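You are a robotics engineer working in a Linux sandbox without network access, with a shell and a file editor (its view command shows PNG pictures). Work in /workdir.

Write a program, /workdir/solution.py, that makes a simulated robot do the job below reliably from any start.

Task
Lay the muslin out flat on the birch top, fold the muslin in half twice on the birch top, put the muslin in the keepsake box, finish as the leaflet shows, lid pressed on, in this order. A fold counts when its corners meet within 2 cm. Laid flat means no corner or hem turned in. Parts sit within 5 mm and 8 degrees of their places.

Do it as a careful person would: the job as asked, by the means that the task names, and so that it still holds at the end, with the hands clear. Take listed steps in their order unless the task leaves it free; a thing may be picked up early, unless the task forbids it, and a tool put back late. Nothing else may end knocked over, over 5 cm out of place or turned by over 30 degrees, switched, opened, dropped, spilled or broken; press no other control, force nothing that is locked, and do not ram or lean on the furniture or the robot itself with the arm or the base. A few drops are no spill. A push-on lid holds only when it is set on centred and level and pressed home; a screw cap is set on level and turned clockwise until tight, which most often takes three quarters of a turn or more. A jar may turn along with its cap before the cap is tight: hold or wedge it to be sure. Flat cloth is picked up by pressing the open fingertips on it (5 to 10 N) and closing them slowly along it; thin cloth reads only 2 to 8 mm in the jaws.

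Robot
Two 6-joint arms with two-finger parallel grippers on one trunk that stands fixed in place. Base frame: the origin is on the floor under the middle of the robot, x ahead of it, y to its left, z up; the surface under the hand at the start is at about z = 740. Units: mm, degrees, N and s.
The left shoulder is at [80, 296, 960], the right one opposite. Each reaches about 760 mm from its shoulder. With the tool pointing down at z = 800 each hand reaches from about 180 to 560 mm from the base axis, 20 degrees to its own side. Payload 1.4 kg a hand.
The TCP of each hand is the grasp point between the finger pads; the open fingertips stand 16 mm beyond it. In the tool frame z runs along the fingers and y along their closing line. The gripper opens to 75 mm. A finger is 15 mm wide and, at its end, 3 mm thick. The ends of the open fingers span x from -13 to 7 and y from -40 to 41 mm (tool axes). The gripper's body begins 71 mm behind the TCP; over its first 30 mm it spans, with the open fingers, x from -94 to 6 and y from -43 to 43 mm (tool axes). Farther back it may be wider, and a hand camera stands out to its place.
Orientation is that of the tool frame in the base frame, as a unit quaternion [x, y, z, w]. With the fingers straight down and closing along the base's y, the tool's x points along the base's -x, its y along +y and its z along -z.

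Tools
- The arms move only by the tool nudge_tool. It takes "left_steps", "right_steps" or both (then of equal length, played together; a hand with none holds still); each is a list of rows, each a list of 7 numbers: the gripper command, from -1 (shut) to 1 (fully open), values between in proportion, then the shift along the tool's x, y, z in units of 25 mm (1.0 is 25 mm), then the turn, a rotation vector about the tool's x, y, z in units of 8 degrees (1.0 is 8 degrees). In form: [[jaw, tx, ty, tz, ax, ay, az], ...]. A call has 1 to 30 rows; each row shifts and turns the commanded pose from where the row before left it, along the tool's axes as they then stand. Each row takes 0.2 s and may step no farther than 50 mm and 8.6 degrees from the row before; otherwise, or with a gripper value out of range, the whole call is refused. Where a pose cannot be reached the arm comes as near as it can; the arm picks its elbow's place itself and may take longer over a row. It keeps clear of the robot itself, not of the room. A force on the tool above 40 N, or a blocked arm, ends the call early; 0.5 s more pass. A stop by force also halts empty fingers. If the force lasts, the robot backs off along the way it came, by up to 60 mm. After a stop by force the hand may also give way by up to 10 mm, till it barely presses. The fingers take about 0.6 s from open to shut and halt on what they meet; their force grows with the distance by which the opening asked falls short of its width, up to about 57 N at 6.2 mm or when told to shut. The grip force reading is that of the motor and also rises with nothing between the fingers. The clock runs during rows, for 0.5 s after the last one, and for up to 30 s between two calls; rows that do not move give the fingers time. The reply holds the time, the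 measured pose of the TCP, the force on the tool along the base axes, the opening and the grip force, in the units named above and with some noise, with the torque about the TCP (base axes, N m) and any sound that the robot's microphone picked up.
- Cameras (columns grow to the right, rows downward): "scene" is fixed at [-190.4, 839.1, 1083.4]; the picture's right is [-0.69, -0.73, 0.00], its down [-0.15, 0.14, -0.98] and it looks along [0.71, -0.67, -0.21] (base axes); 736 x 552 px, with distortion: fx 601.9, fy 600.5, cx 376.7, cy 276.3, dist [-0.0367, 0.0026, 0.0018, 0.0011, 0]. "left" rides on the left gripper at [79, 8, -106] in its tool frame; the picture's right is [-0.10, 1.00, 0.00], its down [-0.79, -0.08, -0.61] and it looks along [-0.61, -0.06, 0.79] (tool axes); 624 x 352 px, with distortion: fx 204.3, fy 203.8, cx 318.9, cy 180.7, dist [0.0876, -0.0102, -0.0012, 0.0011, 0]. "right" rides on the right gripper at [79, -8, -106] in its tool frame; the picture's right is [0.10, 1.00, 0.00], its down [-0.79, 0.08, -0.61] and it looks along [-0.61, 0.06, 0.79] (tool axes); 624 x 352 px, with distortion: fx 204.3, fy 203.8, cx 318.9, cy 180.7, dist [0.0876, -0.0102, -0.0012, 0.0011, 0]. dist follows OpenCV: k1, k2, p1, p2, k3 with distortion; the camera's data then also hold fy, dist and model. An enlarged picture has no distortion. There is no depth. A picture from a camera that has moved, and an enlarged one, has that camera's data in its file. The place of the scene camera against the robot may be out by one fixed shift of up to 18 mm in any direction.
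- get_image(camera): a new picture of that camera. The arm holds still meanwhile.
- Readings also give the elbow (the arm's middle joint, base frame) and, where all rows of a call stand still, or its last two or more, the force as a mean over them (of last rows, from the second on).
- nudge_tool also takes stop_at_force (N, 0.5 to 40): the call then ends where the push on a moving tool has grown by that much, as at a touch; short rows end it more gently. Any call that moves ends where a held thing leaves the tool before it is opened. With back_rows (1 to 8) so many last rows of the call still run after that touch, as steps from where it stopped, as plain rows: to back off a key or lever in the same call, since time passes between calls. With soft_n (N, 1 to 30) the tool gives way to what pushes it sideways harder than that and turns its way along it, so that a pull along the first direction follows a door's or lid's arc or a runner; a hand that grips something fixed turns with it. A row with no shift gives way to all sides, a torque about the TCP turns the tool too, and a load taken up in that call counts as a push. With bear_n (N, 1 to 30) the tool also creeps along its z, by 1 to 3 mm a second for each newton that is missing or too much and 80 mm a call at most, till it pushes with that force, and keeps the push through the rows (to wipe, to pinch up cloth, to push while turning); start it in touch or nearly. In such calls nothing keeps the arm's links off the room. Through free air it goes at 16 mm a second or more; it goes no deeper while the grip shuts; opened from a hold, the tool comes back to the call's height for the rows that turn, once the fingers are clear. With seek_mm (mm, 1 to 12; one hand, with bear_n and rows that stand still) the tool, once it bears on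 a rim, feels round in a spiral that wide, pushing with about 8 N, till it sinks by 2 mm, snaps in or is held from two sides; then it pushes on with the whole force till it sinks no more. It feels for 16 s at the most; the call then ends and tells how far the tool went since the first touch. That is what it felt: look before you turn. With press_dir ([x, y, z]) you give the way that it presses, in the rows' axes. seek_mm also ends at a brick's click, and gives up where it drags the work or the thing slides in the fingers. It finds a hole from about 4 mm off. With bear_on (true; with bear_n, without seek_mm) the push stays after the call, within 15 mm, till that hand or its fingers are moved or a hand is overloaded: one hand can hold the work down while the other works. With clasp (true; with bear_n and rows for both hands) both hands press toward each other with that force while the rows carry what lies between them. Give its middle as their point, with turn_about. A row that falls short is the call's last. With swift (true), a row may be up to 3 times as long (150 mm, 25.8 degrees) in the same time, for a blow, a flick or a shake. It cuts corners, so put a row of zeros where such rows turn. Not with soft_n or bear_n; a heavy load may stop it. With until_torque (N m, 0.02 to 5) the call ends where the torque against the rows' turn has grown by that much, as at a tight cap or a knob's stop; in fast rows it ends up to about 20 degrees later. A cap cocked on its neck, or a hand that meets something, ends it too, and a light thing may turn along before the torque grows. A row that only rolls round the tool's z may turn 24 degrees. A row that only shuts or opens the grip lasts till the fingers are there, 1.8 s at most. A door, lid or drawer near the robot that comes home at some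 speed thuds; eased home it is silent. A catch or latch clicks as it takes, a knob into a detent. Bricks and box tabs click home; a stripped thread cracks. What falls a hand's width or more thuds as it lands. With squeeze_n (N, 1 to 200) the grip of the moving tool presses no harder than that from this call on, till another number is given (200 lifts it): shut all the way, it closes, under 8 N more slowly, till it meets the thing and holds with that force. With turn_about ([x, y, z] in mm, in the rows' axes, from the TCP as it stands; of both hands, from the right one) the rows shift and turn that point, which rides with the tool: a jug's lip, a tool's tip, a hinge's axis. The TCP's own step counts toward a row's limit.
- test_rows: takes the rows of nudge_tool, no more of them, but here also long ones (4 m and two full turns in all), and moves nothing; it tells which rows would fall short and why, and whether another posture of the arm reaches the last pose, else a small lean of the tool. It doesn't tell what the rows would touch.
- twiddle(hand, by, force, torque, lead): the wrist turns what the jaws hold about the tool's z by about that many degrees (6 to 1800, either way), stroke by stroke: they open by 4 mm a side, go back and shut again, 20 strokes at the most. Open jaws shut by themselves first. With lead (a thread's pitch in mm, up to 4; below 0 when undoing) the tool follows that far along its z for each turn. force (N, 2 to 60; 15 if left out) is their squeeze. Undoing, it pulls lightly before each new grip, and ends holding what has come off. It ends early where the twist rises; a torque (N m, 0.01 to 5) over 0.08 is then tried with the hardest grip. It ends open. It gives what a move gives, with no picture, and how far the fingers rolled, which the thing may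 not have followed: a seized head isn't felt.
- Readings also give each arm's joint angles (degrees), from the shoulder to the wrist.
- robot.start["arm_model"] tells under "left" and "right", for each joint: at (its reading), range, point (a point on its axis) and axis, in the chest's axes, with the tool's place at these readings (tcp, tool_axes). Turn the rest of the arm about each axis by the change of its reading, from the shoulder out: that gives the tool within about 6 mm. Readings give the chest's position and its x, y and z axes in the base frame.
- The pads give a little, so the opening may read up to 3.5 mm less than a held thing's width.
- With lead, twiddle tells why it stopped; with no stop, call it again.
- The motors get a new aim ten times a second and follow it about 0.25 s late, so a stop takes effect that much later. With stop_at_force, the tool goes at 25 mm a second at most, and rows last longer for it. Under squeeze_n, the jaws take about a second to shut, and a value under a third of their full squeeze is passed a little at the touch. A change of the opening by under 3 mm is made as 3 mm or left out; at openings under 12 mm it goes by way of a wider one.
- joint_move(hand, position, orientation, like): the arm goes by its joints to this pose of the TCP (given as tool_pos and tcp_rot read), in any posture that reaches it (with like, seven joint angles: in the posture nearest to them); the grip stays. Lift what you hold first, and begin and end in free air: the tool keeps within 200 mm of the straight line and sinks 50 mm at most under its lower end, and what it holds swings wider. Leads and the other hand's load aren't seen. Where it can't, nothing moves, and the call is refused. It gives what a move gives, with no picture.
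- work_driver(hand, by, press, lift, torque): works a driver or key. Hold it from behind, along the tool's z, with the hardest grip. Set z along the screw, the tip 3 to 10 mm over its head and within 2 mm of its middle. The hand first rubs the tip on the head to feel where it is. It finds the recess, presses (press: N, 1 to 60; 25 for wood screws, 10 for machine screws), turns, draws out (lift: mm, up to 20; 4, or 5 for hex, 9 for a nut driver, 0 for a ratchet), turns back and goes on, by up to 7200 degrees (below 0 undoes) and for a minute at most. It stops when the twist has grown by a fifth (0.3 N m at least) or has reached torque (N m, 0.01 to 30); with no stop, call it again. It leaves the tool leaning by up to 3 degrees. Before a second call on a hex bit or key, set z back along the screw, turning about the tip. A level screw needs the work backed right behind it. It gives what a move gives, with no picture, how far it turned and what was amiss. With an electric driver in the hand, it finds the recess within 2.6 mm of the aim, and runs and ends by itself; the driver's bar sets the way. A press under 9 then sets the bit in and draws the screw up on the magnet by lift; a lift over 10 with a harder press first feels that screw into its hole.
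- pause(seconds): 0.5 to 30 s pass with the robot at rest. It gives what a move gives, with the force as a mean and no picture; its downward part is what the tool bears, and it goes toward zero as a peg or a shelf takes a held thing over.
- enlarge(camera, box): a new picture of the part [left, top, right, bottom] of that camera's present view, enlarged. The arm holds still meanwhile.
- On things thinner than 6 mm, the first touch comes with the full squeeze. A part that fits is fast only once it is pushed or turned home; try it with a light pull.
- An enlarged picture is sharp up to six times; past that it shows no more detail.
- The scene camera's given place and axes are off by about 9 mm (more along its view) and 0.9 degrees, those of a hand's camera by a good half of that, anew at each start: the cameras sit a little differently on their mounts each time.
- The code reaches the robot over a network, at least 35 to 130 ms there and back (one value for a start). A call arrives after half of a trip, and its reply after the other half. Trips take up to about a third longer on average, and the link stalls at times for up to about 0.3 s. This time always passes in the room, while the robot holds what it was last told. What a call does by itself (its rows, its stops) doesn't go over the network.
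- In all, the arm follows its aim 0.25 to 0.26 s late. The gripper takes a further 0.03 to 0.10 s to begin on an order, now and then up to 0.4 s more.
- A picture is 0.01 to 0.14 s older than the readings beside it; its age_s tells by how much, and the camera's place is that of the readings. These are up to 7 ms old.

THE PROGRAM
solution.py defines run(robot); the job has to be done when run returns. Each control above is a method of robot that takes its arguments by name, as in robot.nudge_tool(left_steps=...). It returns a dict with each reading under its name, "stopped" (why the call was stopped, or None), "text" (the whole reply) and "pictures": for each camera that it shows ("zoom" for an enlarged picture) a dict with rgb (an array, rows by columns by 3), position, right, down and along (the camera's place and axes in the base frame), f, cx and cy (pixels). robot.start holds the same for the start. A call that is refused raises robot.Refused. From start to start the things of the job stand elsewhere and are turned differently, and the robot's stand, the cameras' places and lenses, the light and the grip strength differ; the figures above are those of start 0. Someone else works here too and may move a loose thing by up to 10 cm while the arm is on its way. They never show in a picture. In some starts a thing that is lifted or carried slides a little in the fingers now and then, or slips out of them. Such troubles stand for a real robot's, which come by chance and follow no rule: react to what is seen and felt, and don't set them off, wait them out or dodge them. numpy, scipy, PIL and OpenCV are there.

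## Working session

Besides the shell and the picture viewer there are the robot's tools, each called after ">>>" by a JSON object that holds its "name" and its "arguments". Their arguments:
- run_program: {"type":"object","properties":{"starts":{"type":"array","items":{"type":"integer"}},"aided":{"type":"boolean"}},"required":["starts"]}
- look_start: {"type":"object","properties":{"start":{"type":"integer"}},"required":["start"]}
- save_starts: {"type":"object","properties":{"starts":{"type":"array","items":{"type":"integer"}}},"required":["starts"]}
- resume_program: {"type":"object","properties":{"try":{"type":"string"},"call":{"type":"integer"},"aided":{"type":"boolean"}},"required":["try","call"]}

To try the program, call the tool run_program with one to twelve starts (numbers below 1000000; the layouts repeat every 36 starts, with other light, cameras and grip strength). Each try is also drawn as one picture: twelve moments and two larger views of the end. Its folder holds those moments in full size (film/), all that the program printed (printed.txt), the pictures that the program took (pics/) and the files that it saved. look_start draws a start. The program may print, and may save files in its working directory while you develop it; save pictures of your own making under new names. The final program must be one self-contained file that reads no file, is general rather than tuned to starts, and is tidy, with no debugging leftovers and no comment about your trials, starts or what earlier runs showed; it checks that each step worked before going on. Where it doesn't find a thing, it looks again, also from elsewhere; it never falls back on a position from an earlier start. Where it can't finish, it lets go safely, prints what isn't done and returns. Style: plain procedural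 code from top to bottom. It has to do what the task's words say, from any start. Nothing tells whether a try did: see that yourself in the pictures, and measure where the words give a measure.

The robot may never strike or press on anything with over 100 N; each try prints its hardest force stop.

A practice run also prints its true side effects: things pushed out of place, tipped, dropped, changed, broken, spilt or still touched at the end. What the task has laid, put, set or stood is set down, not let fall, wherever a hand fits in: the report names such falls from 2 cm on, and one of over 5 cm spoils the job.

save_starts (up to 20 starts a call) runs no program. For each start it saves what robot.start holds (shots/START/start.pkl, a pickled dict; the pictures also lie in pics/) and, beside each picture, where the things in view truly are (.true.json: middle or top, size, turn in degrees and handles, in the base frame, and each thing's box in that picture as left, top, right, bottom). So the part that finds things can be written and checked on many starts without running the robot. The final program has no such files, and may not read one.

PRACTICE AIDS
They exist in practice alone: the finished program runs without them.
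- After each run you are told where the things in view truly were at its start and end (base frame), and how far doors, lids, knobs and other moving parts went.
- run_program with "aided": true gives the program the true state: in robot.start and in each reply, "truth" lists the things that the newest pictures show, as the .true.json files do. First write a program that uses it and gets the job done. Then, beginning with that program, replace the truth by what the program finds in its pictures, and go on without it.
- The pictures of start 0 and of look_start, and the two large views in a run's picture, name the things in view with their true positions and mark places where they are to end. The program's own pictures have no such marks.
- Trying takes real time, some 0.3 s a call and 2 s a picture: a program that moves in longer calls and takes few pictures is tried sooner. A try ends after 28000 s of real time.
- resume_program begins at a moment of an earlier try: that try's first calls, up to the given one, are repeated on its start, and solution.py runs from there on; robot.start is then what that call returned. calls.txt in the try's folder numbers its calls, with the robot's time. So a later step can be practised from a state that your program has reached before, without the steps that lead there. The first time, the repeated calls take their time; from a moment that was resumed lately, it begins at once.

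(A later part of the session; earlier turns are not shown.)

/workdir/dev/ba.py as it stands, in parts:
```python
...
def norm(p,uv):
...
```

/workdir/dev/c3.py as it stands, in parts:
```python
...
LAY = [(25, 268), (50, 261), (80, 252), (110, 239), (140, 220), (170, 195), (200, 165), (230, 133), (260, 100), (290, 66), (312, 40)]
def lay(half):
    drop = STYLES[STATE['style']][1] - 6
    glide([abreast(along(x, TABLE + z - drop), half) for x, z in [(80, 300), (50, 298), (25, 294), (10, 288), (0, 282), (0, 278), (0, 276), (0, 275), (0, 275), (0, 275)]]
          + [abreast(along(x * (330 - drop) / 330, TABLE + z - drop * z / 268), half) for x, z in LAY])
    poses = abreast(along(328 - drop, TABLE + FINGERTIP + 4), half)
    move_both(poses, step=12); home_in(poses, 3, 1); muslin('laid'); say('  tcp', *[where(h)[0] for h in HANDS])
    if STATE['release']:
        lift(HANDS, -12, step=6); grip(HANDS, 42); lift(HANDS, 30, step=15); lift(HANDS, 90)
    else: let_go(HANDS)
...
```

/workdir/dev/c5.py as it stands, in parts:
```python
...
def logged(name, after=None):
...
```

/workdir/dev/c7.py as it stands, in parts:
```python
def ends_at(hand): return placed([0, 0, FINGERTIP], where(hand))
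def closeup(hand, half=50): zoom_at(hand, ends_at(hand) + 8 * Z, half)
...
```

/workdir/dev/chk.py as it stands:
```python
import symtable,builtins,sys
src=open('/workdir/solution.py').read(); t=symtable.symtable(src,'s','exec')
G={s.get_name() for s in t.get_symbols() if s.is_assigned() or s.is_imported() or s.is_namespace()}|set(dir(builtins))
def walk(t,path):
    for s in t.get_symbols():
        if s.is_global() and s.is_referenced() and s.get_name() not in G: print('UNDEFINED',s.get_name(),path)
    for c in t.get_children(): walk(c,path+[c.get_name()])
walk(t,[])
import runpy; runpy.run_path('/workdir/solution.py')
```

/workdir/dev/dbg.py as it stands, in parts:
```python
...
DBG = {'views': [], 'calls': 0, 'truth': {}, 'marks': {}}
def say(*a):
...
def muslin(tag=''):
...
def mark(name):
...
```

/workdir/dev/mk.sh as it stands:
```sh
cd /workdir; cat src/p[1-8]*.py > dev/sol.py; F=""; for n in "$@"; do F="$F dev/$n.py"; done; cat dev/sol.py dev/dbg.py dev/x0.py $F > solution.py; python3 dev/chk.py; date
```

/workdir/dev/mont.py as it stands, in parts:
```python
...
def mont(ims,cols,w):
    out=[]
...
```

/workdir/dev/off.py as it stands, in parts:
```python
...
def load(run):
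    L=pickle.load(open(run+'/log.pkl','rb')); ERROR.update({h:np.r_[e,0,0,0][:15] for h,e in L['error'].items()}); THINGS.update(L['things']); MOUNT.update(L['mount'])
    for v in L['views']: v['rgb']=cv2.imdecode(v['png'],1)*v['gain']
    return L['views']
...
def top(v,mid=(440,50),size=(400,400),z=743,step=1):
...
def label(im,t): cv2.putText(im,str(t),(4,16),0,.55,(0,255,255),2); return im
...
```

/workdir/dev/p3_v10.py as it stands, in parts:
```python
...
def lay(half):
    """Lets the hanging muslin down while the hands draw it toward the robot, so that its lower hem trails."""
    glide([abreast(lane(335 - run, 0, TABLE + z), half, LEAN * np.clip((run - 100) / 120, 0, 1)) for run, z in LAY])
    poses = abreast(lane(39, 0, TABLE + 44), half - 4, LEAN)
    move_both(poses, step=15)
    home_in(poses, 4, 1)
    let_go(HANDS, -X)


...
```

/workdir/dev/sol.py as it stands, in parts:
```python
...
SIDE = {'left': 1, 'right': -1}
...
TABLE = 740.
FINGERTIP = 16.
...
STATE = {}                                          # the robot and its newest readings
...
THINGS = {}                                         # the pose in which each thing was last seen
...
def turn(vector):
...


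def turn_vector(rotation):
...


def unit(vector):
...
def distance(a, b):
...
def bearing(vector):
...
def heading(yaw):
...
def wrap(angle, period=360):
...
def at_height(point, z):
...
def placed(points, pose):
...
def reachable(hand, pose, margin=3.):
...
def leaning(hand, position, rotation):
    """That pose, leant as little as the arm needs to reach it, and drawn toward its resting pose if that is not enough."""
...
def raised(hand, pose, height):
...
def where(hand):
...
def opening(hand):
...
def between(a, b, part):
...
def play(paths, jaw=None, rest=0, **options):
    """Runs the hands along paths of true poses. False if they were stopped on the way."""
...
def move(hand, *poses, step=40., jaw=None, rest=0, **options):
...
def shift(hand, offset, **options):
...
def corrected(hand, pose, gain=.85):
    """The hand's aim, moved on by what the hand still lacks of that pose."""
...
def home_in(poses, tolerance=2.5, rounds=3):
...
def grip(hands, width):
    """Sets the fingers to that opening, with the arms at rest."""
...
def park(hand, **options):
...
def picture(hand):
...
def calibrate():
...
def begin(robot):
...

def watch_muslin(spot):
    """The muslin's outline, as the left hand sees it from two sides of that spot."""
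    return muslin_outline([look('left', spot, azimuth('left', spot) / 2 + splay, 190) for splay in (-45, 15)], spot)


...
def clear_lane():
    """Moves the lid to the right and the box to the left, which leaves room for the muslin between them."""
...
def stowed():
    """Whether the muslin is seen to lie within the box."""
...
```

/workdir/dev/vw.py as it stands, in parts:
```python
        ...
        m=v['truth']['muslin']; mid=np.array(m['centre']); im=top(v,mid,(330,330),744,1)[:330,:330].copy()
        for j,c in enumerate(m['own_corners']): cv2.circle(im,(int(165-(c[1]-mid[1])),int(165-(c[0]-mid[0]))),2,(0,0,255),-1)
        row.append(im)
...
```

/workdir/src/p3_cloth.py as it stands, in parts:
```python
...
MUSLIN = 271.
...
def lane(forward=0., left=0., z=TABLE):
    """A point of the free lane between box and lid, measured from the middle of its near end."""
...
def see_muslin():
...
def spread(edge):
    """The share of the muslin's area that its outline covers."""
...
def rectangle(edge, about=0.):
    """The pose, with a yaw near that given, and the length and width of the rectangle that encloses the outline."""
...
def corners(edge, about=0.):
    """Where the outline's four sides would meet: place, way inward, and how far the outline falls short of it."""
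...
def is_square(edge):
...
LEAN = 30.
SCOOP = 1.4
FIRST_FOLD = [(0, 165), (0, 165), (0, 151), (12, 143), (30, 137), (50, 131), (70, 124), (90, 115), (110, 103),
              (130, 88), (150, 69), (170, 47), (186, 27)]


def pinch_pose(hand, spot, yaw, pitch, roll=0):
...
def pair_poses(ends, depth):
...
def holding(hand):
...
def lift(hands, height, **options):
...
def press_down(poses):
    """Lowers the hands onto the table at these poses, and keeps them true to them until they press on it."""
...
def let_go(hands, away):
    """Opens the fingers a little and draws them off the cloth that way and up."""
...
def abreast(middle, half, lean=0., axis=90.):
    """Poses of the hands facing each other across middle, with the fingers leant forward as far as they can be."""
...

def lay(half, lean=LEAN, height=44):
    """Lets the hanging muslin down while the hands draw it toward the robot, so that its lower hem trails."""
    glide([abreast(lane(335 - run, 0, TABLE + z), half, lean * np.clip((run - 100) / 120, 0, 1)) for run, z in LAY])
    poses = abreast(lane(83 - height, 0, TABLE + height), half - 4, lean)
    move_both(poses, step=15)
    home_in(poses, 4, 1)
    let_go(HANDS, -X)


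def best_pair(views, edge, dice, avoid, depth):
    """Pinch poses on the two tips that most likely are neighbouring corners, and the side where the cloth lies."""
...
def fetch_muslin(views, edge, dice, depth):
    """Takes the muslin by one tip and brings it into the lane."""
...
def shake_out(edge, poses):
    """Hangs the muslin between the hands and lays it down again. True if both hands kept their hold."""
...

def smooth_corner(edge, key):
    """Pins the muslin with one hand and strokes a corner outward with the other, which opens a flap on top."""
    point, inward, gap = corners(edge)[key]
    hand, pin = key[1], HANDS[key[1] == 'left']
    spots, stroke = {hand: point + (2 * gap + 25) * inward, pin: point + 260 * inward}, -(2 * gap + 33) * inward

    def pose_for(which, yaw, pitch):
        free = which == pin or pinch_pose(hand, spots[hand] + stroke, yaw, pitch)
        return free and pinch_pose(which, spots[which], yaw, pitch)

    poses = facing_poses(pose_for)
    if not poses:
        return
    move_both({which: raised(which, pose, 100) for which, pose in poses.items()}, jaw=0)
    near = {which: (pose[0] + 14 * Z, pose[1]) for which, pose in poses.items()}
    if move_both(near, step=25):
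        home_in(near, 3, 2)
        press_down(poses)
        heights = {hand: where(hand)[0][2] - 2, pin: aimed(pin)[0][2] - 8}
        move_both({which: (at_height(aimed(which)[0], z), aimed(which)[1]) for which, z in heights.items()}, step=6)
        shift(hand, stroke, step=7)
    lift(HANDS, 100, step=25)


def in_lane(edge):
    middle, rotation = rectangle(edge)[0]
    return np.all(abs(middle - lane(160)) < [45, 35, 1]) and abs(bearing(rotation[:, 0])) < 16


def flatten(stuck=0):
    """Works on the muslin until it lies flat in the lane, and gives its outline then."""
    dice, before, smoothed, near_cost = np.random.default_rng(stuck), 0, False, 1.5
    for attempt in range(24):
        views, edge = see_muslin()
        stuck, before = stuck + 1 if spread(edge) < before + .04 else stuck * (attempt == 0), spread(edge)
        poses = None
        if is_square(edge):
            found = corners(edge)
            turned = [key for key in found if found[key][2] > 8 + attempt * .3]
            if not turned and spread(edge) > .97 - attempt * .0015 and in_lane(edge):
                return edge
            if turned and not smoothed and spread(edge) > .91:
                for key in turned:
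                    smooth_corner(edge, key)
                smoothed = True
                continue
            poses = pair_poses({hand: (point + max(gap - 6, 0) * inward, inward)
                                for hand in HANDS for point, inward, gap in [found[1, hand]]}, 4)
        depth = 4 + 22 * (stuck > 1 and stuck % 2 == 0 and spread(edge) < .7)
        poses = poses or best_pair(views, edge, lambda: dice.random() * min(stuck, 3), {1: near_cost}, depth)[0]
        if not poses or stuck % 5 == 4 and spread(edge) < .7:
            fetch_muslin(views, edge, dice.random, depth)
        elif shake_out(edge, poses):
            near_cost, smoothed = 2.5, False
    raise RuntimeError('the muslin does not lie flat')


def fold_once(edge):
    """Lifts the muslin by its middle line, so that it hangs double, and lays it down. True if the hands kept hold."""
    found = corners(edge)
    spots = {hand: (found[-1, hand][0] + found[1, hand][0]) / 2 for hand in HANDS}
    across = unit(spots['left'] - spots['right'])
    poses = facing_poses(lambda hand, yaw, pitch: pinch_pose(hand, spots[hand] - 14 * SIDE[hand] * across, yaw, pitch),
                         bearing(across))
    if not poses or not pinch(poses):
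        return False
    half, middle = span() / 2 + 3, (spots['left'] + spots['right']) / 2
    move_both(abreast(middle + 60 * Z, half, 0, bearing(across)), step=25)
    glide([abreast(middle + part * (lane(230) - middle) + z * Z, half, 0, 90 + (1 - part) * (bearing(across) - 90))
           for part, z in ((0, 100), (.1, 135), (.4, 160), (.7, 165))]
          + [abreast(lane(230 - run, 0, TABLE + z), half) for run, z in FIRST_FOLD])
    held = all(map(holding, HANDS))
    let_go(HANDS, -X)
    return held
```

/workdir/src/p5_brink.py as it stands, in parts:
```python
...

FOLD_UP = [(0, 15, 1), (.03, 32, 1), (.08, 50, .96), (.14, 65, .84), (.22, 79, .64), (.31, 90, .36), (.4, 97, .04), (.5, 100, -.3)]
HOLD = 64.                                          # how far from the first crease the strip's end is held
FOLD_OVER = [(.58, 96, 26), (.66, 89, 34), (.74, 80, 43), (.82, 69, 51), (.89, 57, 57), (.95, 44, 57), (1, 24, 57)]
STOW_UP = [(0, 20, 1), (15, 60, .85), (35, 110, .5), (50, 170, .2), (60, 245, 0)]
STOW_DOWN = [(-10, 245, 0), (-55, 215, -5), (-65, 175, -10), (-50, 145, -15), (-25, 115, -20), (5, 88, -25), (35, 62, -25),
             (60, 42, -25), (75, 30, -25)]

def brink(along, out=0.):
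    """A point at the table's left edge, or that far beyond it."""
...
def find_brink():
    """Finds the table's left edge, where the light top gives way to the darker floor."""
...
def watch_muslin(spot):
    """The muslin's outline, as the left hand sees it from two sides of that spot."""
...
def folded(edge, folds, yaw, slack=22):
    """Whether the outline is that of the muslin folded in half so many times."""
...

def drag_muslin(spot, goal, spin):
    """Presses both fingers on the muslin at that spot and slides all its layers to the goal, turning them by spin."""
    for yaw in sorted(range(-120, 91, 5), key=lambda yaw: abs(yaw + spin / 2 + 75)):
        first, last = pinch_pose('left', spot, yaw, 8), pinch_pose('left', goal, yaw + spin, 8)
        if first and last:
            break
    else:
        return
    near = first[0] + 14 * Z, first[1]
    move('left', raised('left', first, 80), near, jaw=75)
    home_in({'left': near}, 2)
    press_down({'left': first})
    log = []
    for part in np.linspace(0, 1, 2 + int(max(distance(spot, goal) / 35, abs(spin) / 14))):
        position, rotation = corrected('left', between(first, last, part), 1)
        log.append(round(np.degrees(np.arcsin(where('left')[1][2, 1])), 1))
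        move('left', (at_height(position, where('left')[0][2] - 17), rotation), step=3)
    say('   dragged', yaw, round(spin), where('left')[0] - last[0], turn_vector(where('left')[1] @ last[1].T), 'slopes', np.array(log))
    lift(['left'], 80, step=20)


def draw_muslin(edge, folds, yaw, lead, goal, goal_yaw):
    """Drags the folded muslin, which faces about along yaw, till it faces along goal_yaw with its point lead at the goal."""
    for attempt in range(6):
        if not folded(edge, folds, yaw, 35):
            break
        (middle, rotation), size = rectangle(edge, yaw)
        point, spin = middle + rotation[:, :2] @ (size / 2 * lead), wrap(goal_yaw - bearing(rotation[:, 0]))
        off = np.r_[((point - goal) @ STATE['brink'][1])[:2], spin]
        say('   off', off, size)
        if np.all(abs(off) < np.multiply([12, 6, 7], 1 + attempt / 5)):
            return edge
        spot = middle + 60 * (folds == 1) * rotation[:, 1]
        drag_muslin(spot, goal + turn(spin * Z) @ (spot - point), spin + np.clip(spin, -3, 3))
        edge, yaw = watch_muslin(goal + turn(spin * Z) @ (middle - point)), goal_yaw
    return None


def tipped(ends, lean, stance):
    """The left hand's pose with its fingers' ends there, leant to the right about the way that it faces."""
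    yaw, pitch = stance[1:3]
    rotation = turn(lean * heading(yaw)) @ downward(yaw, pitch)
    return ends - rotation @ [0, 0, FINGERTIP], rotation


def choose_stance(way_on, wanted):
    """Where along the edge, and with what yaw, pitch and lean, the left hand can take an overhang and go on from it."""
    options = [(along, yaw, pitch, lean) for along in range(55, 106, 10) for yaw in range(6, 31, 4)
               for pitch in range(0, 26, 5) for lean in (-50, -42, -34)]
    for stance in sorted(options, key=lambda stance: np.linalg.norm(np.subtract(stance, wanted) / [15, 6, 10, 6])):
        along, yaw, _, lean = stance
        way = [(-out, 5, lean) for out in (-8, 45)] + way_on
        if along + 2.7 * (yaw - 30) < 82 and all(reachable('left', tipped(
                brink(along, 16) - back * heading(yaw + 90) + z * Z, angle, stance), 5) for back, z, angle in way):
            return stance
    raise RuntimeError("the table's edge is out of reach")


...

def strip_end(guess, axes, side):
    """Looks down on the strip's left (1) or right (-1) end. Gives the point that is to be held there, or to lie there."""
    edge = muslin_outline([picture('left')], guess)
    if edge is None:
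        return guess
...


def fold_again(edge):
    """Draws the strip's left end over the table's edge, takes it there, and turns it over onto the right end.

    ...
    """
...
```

View /workdir/runs/121_start2/film.png

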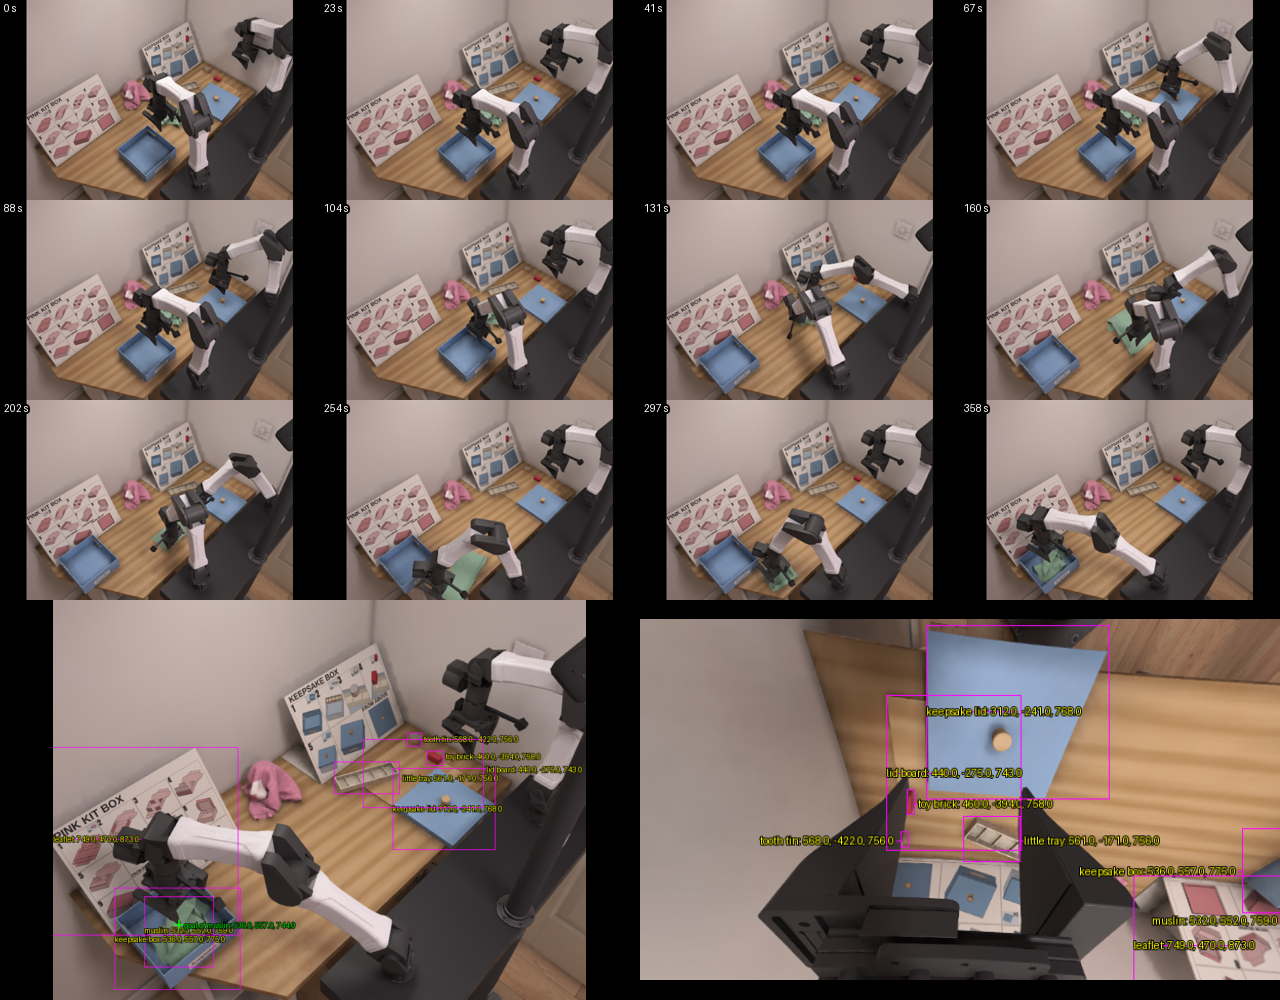

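```bash
cd /workdir/dev; cat vw.py | head -20; cat > t81.py <<'E'
from off import *
ims=[]
for r,a,b in (('../runs/121_start2',215,245),('../runs/120_start35',380,405),('../runs/121_start24',388,415)):
    V=load(r); STATE.update(pickle.load(open(r+'/log.pkl','rb'))['state'])
    W=[v for v in V if 'watch_muslin' in v['tag'] and a<=v['call']<=b]
    for v in W[:4]:
        m=v['truth']['muslin']; C=np.array(m['own_corners'],float); mid=np.array(m['centre'],float)
        im=top(v,mid,(280,280),745,.7); im=np.clip((im.astype(float)-40)*1.5,0,255).astype(np.uint8)
        px=lambda p:(int(200-(p[1]-mid[1])/.7),int(200-(p[0]-mid[0])/.7))
        for j,c in enumerate(C): cv2.circle(im,px(c),3,(0,0,255),-1); cv2.putText(im,f'{j}',px(c),0,.7,(0,0,255),2)
        ims.append(label(im,f"{r[-11:]} {v['call']}"))
cv2.imwrite('a.png',mont(ims,4,345))
E
python3 t81.py
```

```text
from off import *
# vw.py RUNS TAG N : top views of the last view of each look with that tag
ims=[]; N=int(sys.argv[3])
for n in sys.argv[1].split(','):
  for r in ([f'../runs/{n}'] if 'start' in n else runs(n)):
    V=[v for v in load(r) if any(t in v['tag'] for t in sys.argv[2].split(',')) and not v.get('zoom')][1::2]; row=[]
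    if len(sys.argv)>4: V=V[slice(*[int(x) if x else None for x in sys.argv[4].split(':')])]
    for v in V[:N]:
        m=v['truth']['muslin']; mid=np.array(m['centre']); im=top(v,mid,(330,330),744,1)[:330,:330].copy()
        for j,c in enumerate(m['own_corners']): cv2.circle(im,(int(165-(c[1]-mid[1])),int(165-(c[0]-mid[0]))),2,(0,0,255),-1)
        row.append(im)
    if not row: continue
    row+=[row[0]*0]*(N-len(row)); label(row[0],r.split('/')[-1]); ims+=row
cv2.imwrite('a.png',mont(ims,N,min(330,1600//N)))
```

View /workdir/dev/a.png

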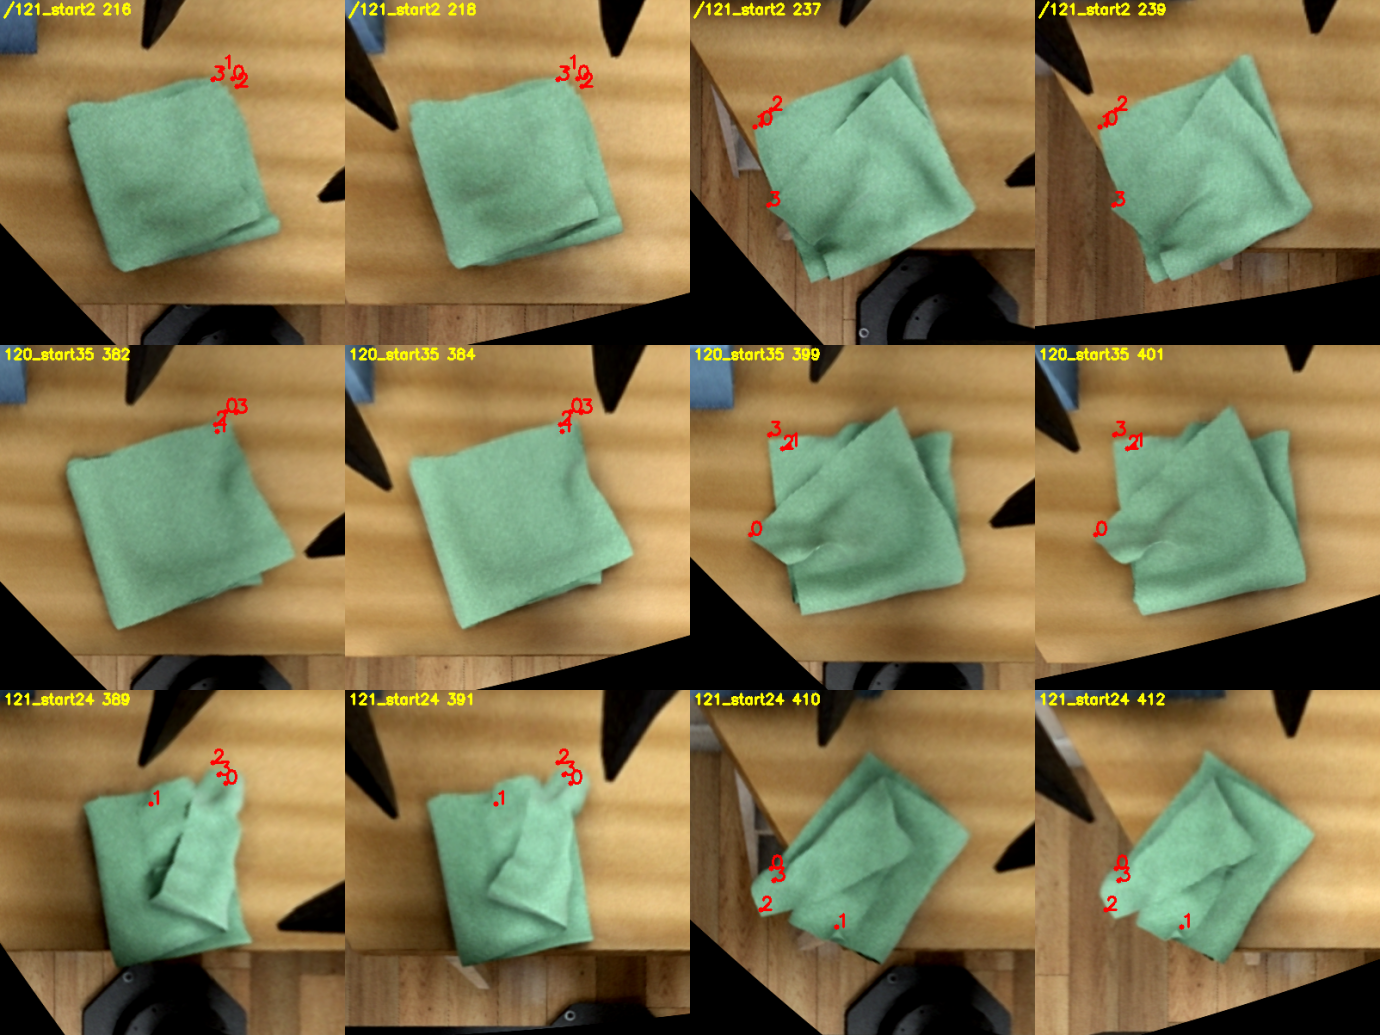

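```bash
cd /workdir
cp src/p3_cloth.py dev/p3_v11.py; cp src/p5_brink.py dev/p5_v2.py
python3 - <<'E'
import re
s=open('/workdir/src/p3_cloth.py').read()
a=s.index('def smooth_corner'); b=s.index('def in_lane')
s=s[:a]+'''def leant_out(hand, ends, rotation, inward, lean):
    """The pose with the fingers' ends there, leant against inward by that angle or as far as the arm allows."""
    tries = (turn(angle * np.cross(inward, Z)) @ rotation for angle in np.linspace(lean, 0, 20))
    poses = [(ends - axes @ [0, 0, FINGERTIP], axes) for axes in tries]
    return next((pose for pose in poses if reachable(hand, pose, 4)), None) or leaning(hand, *poses[-1])


def uncurl(hand, spot, inward):
    """Takes a near corner by its faces, if it stands up at that spot, and bends it back until it lies flat."""
    pose = pinch_pose(hand, spot, bearing(inward) + 90 * SIDE[hand], -6, -7 * SIDE[hand])
    if not pose:
        return
    near = pose[0] + 16 * Z, pose[1]
    if move(hand, raised(hand, pose, 70), near, jaw=66, step=30):
        home_in({hand: near}, 2, 2)
        press_down({hand: pose})
        shift(hand, 9 * Z, step=9); closeup(hand, 45)
        grip([hand], 0); closeup(hand, 45); note_uncurl(hand, spot, inward)
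    if holding(hand):
        start = at_height(placed(FINGERTIP * Z, where(hand)), TABLE)
        poses = [leant_out(hand, start + run * inward + z * Z, pose[1], inward, lean) for run, z, lean in UNCURL]
        move(hand, *poses[:4], step=18, rest=2); closeup(hand, 90)
        move(hand, *poses[4:], step=18)
        home_in({hand: poses[-1]}, 3, 1)
        let_go([hand], -inward)
    else:
        lift([hand], 90, jaw=45)


'''+s[b:]
a=s.index('def flatten'); b=s.index('def fold_once')
s=s[:a]+'''def flatten(stuck=0):
    """Works on the muslin until it lies flat in the lane, and gives its outline then."""
    dice, before, uncurled, near_cost = np.random.default_rng(stuck), 0, False, 1.5
    for attempt in range(LOOKS):
        views, edge = see_muslin()
        stuck, before = stuck + 1 if spread(edge) < before + .04 else stuck * (attempt == 0), spread(edge)
        poses = None
        if is_square(edge):
            found = corners(edge)
            turned = [key for key in found if found[key][2] > 6.5 + attempt * .25]
            if not uncurled and any(found[-1, hand][2] > 4 for hand in HANDS):
                for hand in HANDS:
                    point, inward, gap = found[-1, hand]
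                    if gap > 4:
                        uncurl(hand, point + gap * inward, inward)
                uncurled = True
                continue
            if not turned and spread(edge) > .965 - attempt * .001 and in_lane(edge):
                return edge
            poses = pair_poses({hand: (point + max(gap - 6, 0) * inward, inward)
                                for hand in HANDS for point, inward, gap in [found[1, hand]]}, 8)
        depth = 6 + 20 * (stuck > 1 and stuck % 2 == 0 and spread(edge) < .7)
        poses = poses or best_pair(views, edge, lambda: dice.random() * min(stuck, 3), {1: near_cost}, depth)[0]
        if not poses or stuck % 5 == 4 and spread(edge) < .7:
            fetch_muslin(views, edge, dice.random, depth)
        elif shake_out(edge, poses):
            near_cost, uncurled = 2.5, False
    raise RuntimeError('the muslin does not lie flat')


'''+s[b:]
s=s.replace("SCOOP = 1.4\n","SCOOP = 1.4\nLOOKS = 30\nUNCURL = [(3, 20, 15), (15, 42, 35), (32, 60, 58), (50, 75, 75), (32, 58, 60), (16, 38, 45), (2, 18, 40)]\n")
s=s.replace("def lay(half, lean=LEAN, height=44):","def lay(half):").replace("half, lean * np.clip","half, LEAN * np.clip").replace("abreast(lane(83 - height, 0, TABLE + height), half - 4, lean)","abreast(lane(39, 0, TABLE + 44), half - 4, LEAN)")
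open('/workdir/src/p3_cloth.py','w').write(s)

s=open('/workdir/src/p5_brink.py').read()
a=s.index('def drag_muslin'); b=s.index('def tipped')
s=s[:a]+'''def drag_muslin(spot, goal, spin):
    """Presses both fingers on the muslin at that spot and slides all its layers to the goal, turning them by spin."""
    for yaw in sorted(range(-120, 91, 5), key=lambda yaw: abs(yaw + spin / 2 + 65)):
        first, last = pinch_pose('left', spot, yaw, 8), pinch_pose('left', goal, yaw + spin, 8)
        if first and last:
            break
    else:
        return False
    near = first[0] + 14 * Z, first[1]
    move('left', raised('left', first, 80), near, jaw=66)
    home_in({'left': near}, 2)
    press_down({'left': first})
    log = []
    for part in [*np.linspace(0, 1, 2 + int(max(distance(spot, goal) / 18, abs(spin) / 8))), 1, 1, 1]:
        position, rotation = corrected('left', between(first, last, part), 1)
        log.append(round(np.degrees(np.arcsin(where('left')[1][2, 1])), 1))
        move('left', (at_height(position, where('left')[0][2] - 21), rotation), step=3.5)
        if part == 1 and distance(where('left')[0], last[0]) < 3:
            break
    say('   dragged', yaw, round(spin), where('left')[0] - last[0], turn_vector(where('left')[1] @ last[1].T), 'slopes', np.array(log))
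    lift(['left'], 80, step=20)
    return True


def draw_muslin(edge, folds, yaw, lead, goal, goal_yaw):
    """Drags the folded muslin, which faces about along yaw, till it faces along goal_yaw with its point lead at the goal.

    That point is reckoned from the opposite one, since what hangs over the table's edge looks shorter than it is.
    """
    for attempt in range(8):
        if not folded(edge, folds, yaw, 35):
            break
        (middle, rotation), size = rectangle(edge, yaw)
        point = middle + rotation[:, :2] @ (([MUSLIN / 2 + 4, MUSLIN / folds + 8] - size / 2) * lead)
        yaw = bearing(rotation[:, 0])
        spin = wrap(goal_yaw - yaw)
        off = np.r_[((point - goal) @ STATE['brink'][1])[:2], spin]
        say('   off', off, size)
        if np.all(abs(off) < np.multiply([12, 5, 7], 1 + attempt / 6)):
            return edge
        spin, way = (np.clip(spin, -70, 70), 0 * X) if abs(spin) > 45 else (spin, goal + turn(spin * Z) @ (middle - point) - middle)
        ahead = (folds == 1) * np.sign(way @ rotation[:, 1]) * rotation[:, 1]
        if not any(drag_muslin(middle + run * ahead, middle + way + turn(spin * Z) @ (run * ahead), spin) for run in (60, 30, 0)):
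            break
        edge, yaw = watch_muslin(middle + way), yaw + spin
    return None


'''+s[b:]
a=s.index('def choose_stance'); b=s.index('def strip_end')
s=s[:a]+'''def scooping(spot, stance, out, z, width):
    """The leant pose, opened that wide, in which the lower finger's end is so far beyond and above that spot."""
    position, rotation = tipped(spot + out * heading(stance[1] + 90) + z * Z, stance[3], stance)
    return position + width / 2 * np.sign(rotation[2, 1]) * rotation[:, 1], rotation


def choose_stance(way_on, wanted):
    """Where along the edge, and with what yaw, pitch and lean, the left hand can take an overhang and go on from it."""
    options = [(along, yaw, pitch, lean) for along in range(55, 106, 10) for yaw in range(6, 31, 4)
               for pitch in range(0, 26, 5) for lean in (-56, -50, -42, -34)]
    for stance in sorted(options, key=lambda stance: np.linalg.norm(np.subtract(stance, wanted) / [15, 6, 10, 6])):
        along, yaw = stance[:2]
        poses = [scooping(brink(along), stance, *step) for step in SCOOP_UP]
        poses += [tipped(brink(along) - back * heading(yaw + 90) + z * Z, lean, stance) for back, z, lean in way_on]
        if along + 2.7 * (yaw - 30) < 82 and all(reachable('left', pose, 4) for pose in poses):
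            return stance
    raise RuntimeError("the table's edge is out of reach")


def take_overhang(point, stance):
    """Lifts the overhang on one finger, where the line through that point crosses the edge, and shuts the other on it."""
    out, beyond = heading(stance[1] + 90), STATE['brink'][1][:, 1]
    spot = point + (brink(0) - point) @ beyond / (out @ beyond) * out
    aside, below, under, level, shut = (scooping(spot, stance, *step) for step in SCOOP_UP)
    move('left', leaning('left', *tipped(spot + 45 * out + 50 * Z, .6 * stance[3], stance)), aside, below, jaw=75, step=20)
    home_in({'left': below}, 2); closeup('left', 130)
    move('left', corrected('left', under, 1), step=8); closeup('left', 130)
    move('left', corrected('left', level, 1), step=8); closeup('left', 130)
    for part in np.linspace(0, 1, 4)[1:]:
        move('left', corrected('left', between(level, shut, part), 1), jaw=75 + part * (SCOOP_UP[-1][2] - 75), step=6)
    closeup('left', 130)
    grip(['left'], 0); closeup('left', 130); say('   took', opening('left'), (ends_at('left') - spot) @ turn(stance[1] * Z), stance); muslin('took')
    if holding('left') and opening('left') < 8:
        return True
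    grip(['left'], 30)
    shift('left', 50 * out + 30 * Z, step=15)
    lift(['left'], 70)
    return False


'''+s[b:]
a=s.index('def fold_again')
s=s[:a]+'''def strip_ends(edge, yaw):
    """The points of the strip's left and right end that lie on the line along which it is held."""
    found = corners(edge, yaw)
    return [found[-1, hand][0] + HOLD * unit(found[1, hand][0] - found[-1, hand][0]) for hand in HANDS]


def fold_again(edge):
    """Draws the strip's left end over the table's edge, takes it there, and turns it over onto the right end.

    Gives the outline that the muslin has then, and the way that it faces.
    """
    stance = choose_stance([(222 * part, z, lean) for part, z, lean in FOLD_OVER], (70, 26, 12, -52))
    along, yaw, pitch, lean = stance
    length = distance(*strip_ends(edge, 0))
    for _ in range(3):
        edge = draw_muslin(edge, 1, yaw / 2, (0, 1), brink(along, 31), yaw)
        if edge is None:
            break
        left, right = strip_ends(edge, yaw)
        axes = turn((bearing(left - right) - 90) * Z)
        stance = along, bearing(axes[:, 0]), pitch, lean
        if take_overhang(left, stance):
            start = at_height(placed(FINGERTIP * Z, where('left')), TABLE)
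            lap = np.array([(start - left) @ axes[:, 0], length - (start - right) @ axes[:, 1] + 3, 0])

            def arc(end, way):
                return [leaning('left', *tipped(start + part * (end + axes @ lap - start) + z * Z, angle, stance))
                        for part, z, angle in way]

            play({'left': arc(right, [(part, z, share * lean) for part, z, share in FOLD_UP] + FOLD_OVER[:3])}, rest=2); muslin('mid')
            right = strip_end(right, axes, -1); closeup('left', 300)
            poses = arc(right, FOLD_OVER[3:])
            play({'left': poses})
            home_in({'left': poses[-1]}, 1.5); muslin('down'); closeup('left', 200); picture('left'); DBG['axes'] = axes; say('   ends', left, right, 'length', length, 'seen lap', (left - start) @ axes[:, 1], 'lap', lap, 'start', start, 'final', ends_at('left'), 'yaw', stance[1])
            let_go(['left'], -axes[:, 1])
            return watch_muslin(right + 68 * axes[:, 1]), stance[1]
        edge = watch_muslin((left + right) / 2)
    return None, yaw


def stow_muslin(edge, yaw):
    """Draws the packet's four corners over the table's edge, takes them together, and lays the packet in the box."""
    stance = choose_stance([(back, z, -40 * share) for back, z, share in STOW_UP], (55, 26, 12, -52))
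    facing = stance[1] + 135
    for _ in range(3):
        edge, yaw = draw_muslin(edge, 2, yaw, (1, -1), brink(stance[0], 44), facing), facing
        if edge is None:
            break
        corner, inward, _ = corners(edge, facing)[1, 'right']
        stance = stance[0], bearing(inward) + 90, *stance[2:]
        if take_overhang(corner, stance):
            start = placed(FINGERTIP * Z, where('left'))
            play({'left': [leaning('left', *tipped(start + back * inward + z * Z, share * stance[3], stance))
                           for back, z, share in STOW_UP]}, rest=2); muslin('hung'); closeup('left', 300)
            way = 0, bearing(THINGS['box'][1][:, 0]) + 45, 15
            move('left', *(leaning('left', *tipped(THINGS['box'][0] + run * heading(way[1] + 90) + z * Z, lean, way))
                           for run, z, lean in STOW_DOWN), step=22); muslin('laid'); closeup('left', 300)
            held = holding('left')
            grip(['left'], 30)
            shift('left', 12 * heading(way[1] + 90) + 25 * Z, step=10)
            lift(['left'], 90, step=30)
            return held
        edge = watch_muslin(corner + 96 * inward)
    return False
'''
s=s.replace("FOLD_UP = [(0, 15, 1), (.03, 32, 1), (.08, 50, .96), (.14, 65, .84), (.22, 79, .64), (.31, 90, .36), (.4, 97, .04), (.5, 100, -.3)]","SCOOP_UP = [(62, -8, 75), (52, -40, 75), (10, -40, 75), (9, -3, 75), (7, -1, 18)]\nFOLD_UP = [(0, 16, 1), (.03, 31, 1), (.08, 47, .96), (.14, 61, .84), (.22, 74, .64), (.31, 84, .36), (.4, 91, .04), (.5, 94, -.3)]")
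s=s.replace("FOLD_OVER = [(.58, 96, 26), (.66, 89, 34), (.74, 80, 43), (.82, 69, 51), (.89, 57, 57), (.95, 44, 57), (1, 24, 57)]","FOLD_OVER = [(.58, 90, 26), (.66, 84, 34), (.74, 76, 43), (.82, 66, 51), (.89, 55, 57), (.95, 42, 57), (1, 24, 57)]")
s=s.replace("""(-50, 145, -15), (-25, 115, -20), (5, 88, -25), (35, 62, -25),
             (60, 42, -25), (75, 30, -25)]""","""(-50, 142, -15), (-27, 112, -20), (1, 85, -25), (29, 60, -25),
             (53, 42, -25), (67, 30, -25)]""")
open('/workdir/src/p5_brink.py','w').write(s)
E
cat > dev/e66.py <<'E'
LOOKS = 15
DBG['extra'] = []
def true_corners(): return np.array(DBG['truth']['muslin']['own_corners'], float)
def note_uncurl(hand, spot, inward):
    C = true_corners(); i = np.argmin(distance(C, spot)); d = C[i] - ends_at(hand)
    say('   UNCURL', hand, i, 'open', opening(hand), 'ends z %.1f' % (ends_at(hand)[2] - 740), 'corner in %.0f up %.0f' % (d @ inward, d[2]))
def table_of(r):
    views, edge = r
    if is_square(edge):
        C = true_corners(); pose, size = rectangle(edge); out = []
        for (end, h), (p, _, gap) in corners(edge).items():
            i = np.argmin(distance(C, p)); out.append('%d:%d,%d,%d(%.0f)' % (i, *np.round((C[i] - p) @ pose[1] * [-end, -SIDE[h], 1]), gap))
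        say('   STATE', *out)
logged('see_muslin', table_of)
def main(robot):
    begin(robot); calibrate(); STATE['home'] = THINGS['box']; clear_lane(); find_brink()
    try: edge = flatten()
    except RuntimeError:
        edge = see_muslin()[1]
        if not is_square(edge): return
    for _ in range(3):
        fold_once(edge); edge = see_muslin()[1]
        if not is_square(edge): break
    if not folded(edge, 1, 0): return
    mark('strip'); park('right')
    edge, yaw = fold_again(edge)
    if folded(edge, 2, yaw): stow_muslin(edge, yaw); stowed()
E
sed -i "/smooth_corner/d" dev/c6.py
bash dev/mk.sh x1 x3 c5 c6 c7 e66
cd dev; cat > t82.py <<'E'
from off import *
for s in (0,15,33,24):
    r=f'../runs/121_start{s}'; load(r); STATE.update(pickle.load(open(r+'/log.pkl','rb'))['state'])
    import time; t=time.time()
    try:
        a=choose_stance([(222 * part, z, lean) for part, z, lean in FOLD_OVER], (70, 26, 12, -52)); b=choose_stance([(back, z, -40 * share) for back, z, share in STOW_UP], (55, 26, 12, -52))
    except RuntimeError as e: print(s,e); continue
    print(s,a,b,round(time.time()-t,1))
    goal=brink(a[0],31); mid=goal-140*heading(a[1]+90)
    for run in (60,30,0): print('  strip',run,[y for y in range(-120,91,10) if pinch_pose('left',mid+run*heading(a[1]+90),y,8)])
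    mid=brink(b[0],44)-100*heading(b[1]+90); print('  packet',mid,[y for y in range(-120,91,10) if pinch_pose('left',mid,y,8)])
    for hand in HANDS:
        inward=unit(np.array([1,-SIDE[hand],0.])); spot=lane(30,130*SIDE[hand]); pose=pinch_pose(hand, spot, bearing(inward) + 90 * SIDE[hand], -6, -7 * SIDE[hand])
        print('  ',hand,pose and (pose[1][:,1]*np.sign(pose[1][:,1]@inward), [round(np.degrees(np.arcsin(leant_out(hand, spot + run * inward + z * Z, pose[1], inward, lean)[1][:,2]@inward))) for run, z, lean in UNCURL]))
E
python3 t82.py
```

```text
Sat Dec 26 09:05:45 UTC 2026
0 (65, 26, 10, -50) (55, 26, 10, -50) 0.0
  strip 60 [-80, -70, -60, -50, -40, -30, -20, -10, 0, 10, 20, 30, 40, 50, 60, 70, 80, 90]
  strip 30 [-80, -70, -60, -50, -40, -30, -20, -10, 0, 10, 20, 30, 40, 50, 60, 70, 80, 90]
  strip 0 [-90, -80, -70, -60, -50, -40, -30, -20, -10, 0, 10, 20, 30, 40, 50, 60, 70, 80, 90]
  packet [295.6 460.9 740.1] [-80, -70, -60, -50, -40, -30, -20, -10, 0, 10, 20, 30, 40, 50, 60, 70, 80, 90]
   left (array([ 0.7, -0.7,  0.1]), [22, 42, 61, 73, 60, 49, 40])
   right (array([0.7, 0.7, 0.1]), [22, 42, 61, 62, 60, 49, 40])
15 (65, 26, 10, -50) (55, 26, 10, -50) 0.0
  strip 60 [-60, -50, -40, -30, 60, 70, 80, 90]
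  strip 30 [-70, -60, -50, 50, 60, 70, 80, 90]
  strip 0 [-80, -70, -60, -50, -40, -30, 30, 40, 50, 60, 70, 80, 90]
  packet [243.7 461.9 740. ] [-70, -60, -50, -40, -30, 60, 70, 80, 90]
   left (array([ 0.7, -0.7,  0.1]), [22, 36, 46, 58, 45, 38, 30])
   right (array([0.7, 0.7, 0.1]), [22, 36, 46, 58, 45, 38, 30])
33 (65, 26, 10, -50) (65, 26, 10, -50) 0.0
  strip 60 []
  strip 30 []
  strip 0 []
  packet [205.2 467.  739.9] []
   left (array([ 0.7, -0.7,  0.1]), [22, 36, 46, 58, 45, 38, 30])
   right (array([0.7, 0.7, 0.1]), [22, 36, 46, 58, 45, 38, 30])
24 (105, 14, 15, -50) (85, 18, 0, -50) 0.4
  strip 60 [-90, -80, -70, -60, -50, -40, -30, -20, -10, 0, 10, 20, 30, 40, 50, 60, 70, 80, 90]
  strip 30 [-100, -90, -80, -70, -60, -50, -40, -30, -10, 0, 10, 30, 40, 50, 60, 70, 80, 90]
  strip 0 [-110, -100, -90, -80, -70, -60, -50, -40, -30, -20, -10, 10, 20, 50, 60, 70, 80, 90]
  packet [309.  370.6 740. ] [-100, -90, -80, -70, -60, -50, -40, -30, -20, -10, 0, 10, 20, 30, 40, 50, 60, 70, 80, 90]
   left (array([ 0.7, -0.7,  0.1]), [22, 42, 61, 66, 60, 49, 40])
   right (array([0.7, 0.7, 0.1]), [22, 42, 58, 62, 60, 49, 40])
```

```bash
cd /workdir; python3 - <<'E'
s=open('/workdir/src/p5_brink.py').read()
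s=s.replace("""    for yaw in sorted(range(-120, 91, 5), key=lambda yaw: abs(yaw + spin / 2 + 65)):
        first, last = pinch_pose('left', spot, yaw, 8), pinch_pose('left', goal, yaw + spin, 8)
        if first and last:
            break
    else:
        return False
""","""    options = [(yaw, pitch) for yaw in range(-120, 91, 5) for pitch in (8, -6, -20)]
    for yaw, pitch in sorted(options, key=lambda option: abs(option[0] + spin / 2 + 65) - 2 * option[1]):
        first, last = pinch_pose('left', spot, yaw, pitch), pinch_pose('left', goal, yaw + spin, pitch)
        if first and last and all(reachable('left', between(first, last, part)) for part in (.25, .5, .75)):
            break
    else:
        return False
""").replace("say('   dragged', yaw, round(spin)","say('   dragged', yaw, pitch, round(spin)")
s=s.replace("""    position, rotation = tipped(spot + out * heading(stance[1] + 90) + z * Z, stance[3], stance)
""","""    z = max(z, 16 + 75 * np.sin(np.radians(stance[3])))
    position, rotation = tipped(spot + out * heading(stance[1] + 90) + z * Z, stance[3], stance)
""")
open('/workdir/src/p5_brink.py','w').write(s)
E
bash dev/mk.sh x1 x3 c5 c6 c7 e66; cd dev; cat > t82.py <<'E'
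from off import *
for s in (15,33,24):
    r=f'../runs/121_start{s}'; load(r); STATE.update(pickle.load(open(r+'/log.pkl','rb'))['state'])
    a=choose_stance([(222 * part, z, lean) for part, z, lean in FOLD_OVER], (70, 26, 12, -52)); b=choose_stance([(back, z, -40 * share) for back, z, share in STOW_UP], (55, 26, 12, -52))
    print(s,a,b)
    goal=brink(a[0],31); mid=goal-140*heading(a[1]+90)
    for name,p in (('strip60',mid+60*heading(a[1]+90)),('strip0',mid),('twist',goal-208*heading(a[1]+90)),('packet',brink(b[0],44)-100*heading(b[1]+90))):
        for pitch in (8,-6,-20): print('  ',name,p,pitch,[y for y in range(-120,91,10) if pinch_pose('left',p,y,pitch)])
E
python3 t82.py
```

```text
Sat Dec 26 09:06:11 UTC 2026
15 (65, 26, 10, -50) (55, 26, 10, -50)
   strip60 [250.2 473.9 740. ] 8 [-60, -50, -40, -30, 60, 70, 80, 90]
   strip60 [250.2 473.9 740. ] -6 [-70, -60, -50, -40, -30, 40, 50, 60, 70, 80, 90]
   strip60 [250.2 473.9 740. ] -20 [-80, -70, -60, -50, -40, -30, -20, -10, 0, 10, 20, 30, 40, 50, 60, 70, 80, 90]
   strip0 [276.5 420.  740. ] 8 [-80, -70, -60, -50, -40, -30, 30, 40, 50, 60, 70, 80, 90]
   strip0 [276.5 420.  740. ] -6 [-90, -80, -70, -60, -50, -40, -30, -20, -10, 10, 20, 30, 50, 60, 70, 80, 90]
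   strip0 [276.5 420.  740. ] -20 [-100, -90, -80, -70, -60, -50, -40, -30, -20, -10, 50, 60, 70, 80, 90]
   twist [306.3 358.9 740. ] 8 [-100, -90, -80, -70, -60, -50, -40, -30, -20, -10, 0, 10, 20, 30, 40, 50, 60, 70, 80, 90]
   twist [306.3 358.9 740. ] -6 [-100, -90, -80, -70, -60, -50, -40, -30, -20, -10, 0, 10, 20, 30, 40, 50, 60, 70, 80, 90]
   twist [306.3 358.9 740. ] -20 [-110, -100, -90, -80, -70, -60, -50, -40, -30, -20, -10, 0, 10, 20, 30, 40, 50, 60, 70, 80, 90]
   packet [243.7 461.9 740. ] 8 [-70, -60, -50, -40, -30, 60, 70, 80, 90]
   packet [243.7 461.9 740. ] -6 [-70, -60, -50, -40, 50, 60, 70, 80, 90]
   packet [243.7 461.9 740. ] -20 [-80, -70, -60, -50, -40, -30, -20, -10, 0, 10, 20, 30, 40, 50, 60, 70, 80, 90]
33 (65, 26, 10, -50) (65, 26, 10, -50)
   strip60 [203.  473.8 739.9] 8 []
   strip60 [203.  473.8 739.9] -6 []
   strip60 [203.  473.8 739.9] -20 []
   strip0 [229.3 419.9 739.9] 8 []
   strip0 [229.3 419.9 739.9] -6 []
   strip0 [229.3 419.9 739.9] -20 [-70, -60, -50, -40, -30, 50, 60, 70]
   twist [259.1 358.8 739.9] 8 [-100, -90, -80, -70, -60, -50, 50, 60, 70, 80, 90]
   twist [259.1 358.8 739.9] -6 [-100, -90, -80, -70, -60, -50, -40, -30, 30, 40, 50, 60, 70, 80, 90]
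   twist [259.1 358.8 739.9] -20 [-100, -90, -80, -70, -60, -50, -40, -30, -20, -10, 0, 10, 20, 30, 50, 60, 80, 90]
   packet [205.2 467.  739.9] 8 []
   packet [205.2 467.  739.9] -6 []
   packet [205.2 467.  739.9] -20 []
24 (105, 14, 15, -50) (85, 18, 0, -50)
   strip60 [321.3 387.2 740. ] 8 [-90, -80, -70, -60, -50, -40, -30, -20, -10, 0, 10, 20, 30, 40, 50, 60, 70, 80, 90]
   strip60 [321.3 387.2 740. ] -6 [-100, -90, -80, -70, -60, -50, -40, -30, -20, -10, 0, 10, 20, 30, 40, 50, 60, 70, 80, 90]
   strip60 [321.3 387.2 740. ] -20 [-110, -100, -90, -80, -70, -60, -50, -40, 40, 50, 60, 70, 80, 90]
   strip0 [335.8 329.  740. ] 8 [-110, -100, -90, -80, -70, -60, -50, -40, -30, -20, -10, 10, 20, 50, 60, 70, 80, 90]
   strip0 [335.8 329.  740. ] -6 [-110, -100, -90, -80, -70, -60, -50, -40, -30, -20, -10, 50, 60, 70, 80, 90]
   strip0 [335.8 329.  740. ] -20 [-120, -110, -100, -90, -80, -70, -60, -50, -40, -30, -20, 60, 70, 80, 90]
   twist [352.3 263.  740. ] 8 [-120, -110, -100, -90, -80, -70, -60, -50, -40, -30, -20, -10, 0, 10, 20, 30, 40, 50, 60, 70, 80, 90]
   twist [352.3 263.  740. ] -6 [-120, -110, -100, -90, -80, -70, -60, -50, -40, -30, -20, -10, 0, 10, 20, 30, 40, 50, 60, 70, 80, 90]
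   twist [352.3 263.  740. ] -20 [-120, -110, -100, -90, -80, -70, -60, -50, -40, -30, -20, -10, 0, 10, 20, 30, 40, 60, 70, 80, 90]
   packet [309.  370.6 740. ] 8 [-100, -90, -80, -70, -60, -50, -40, -30, -20, -10, 0, 10, 20, 30, 40, 50, 60, 70, 80, 90]
   packet [309.  370.6 740. ] -6 [-100, -90, -80, -70, -60, -50, -40, -30, -20, -10, 0, 10, 20, 30, 40, 50, 60, 70, 80, 90]
   packet [309.  370.6 740. ] -20 [-110, -100, -90, -80, -70, -60, -50, -40, -30, -20, -10, 10, 20, 30, 40, 50, 60, 70, 80, 90]
```

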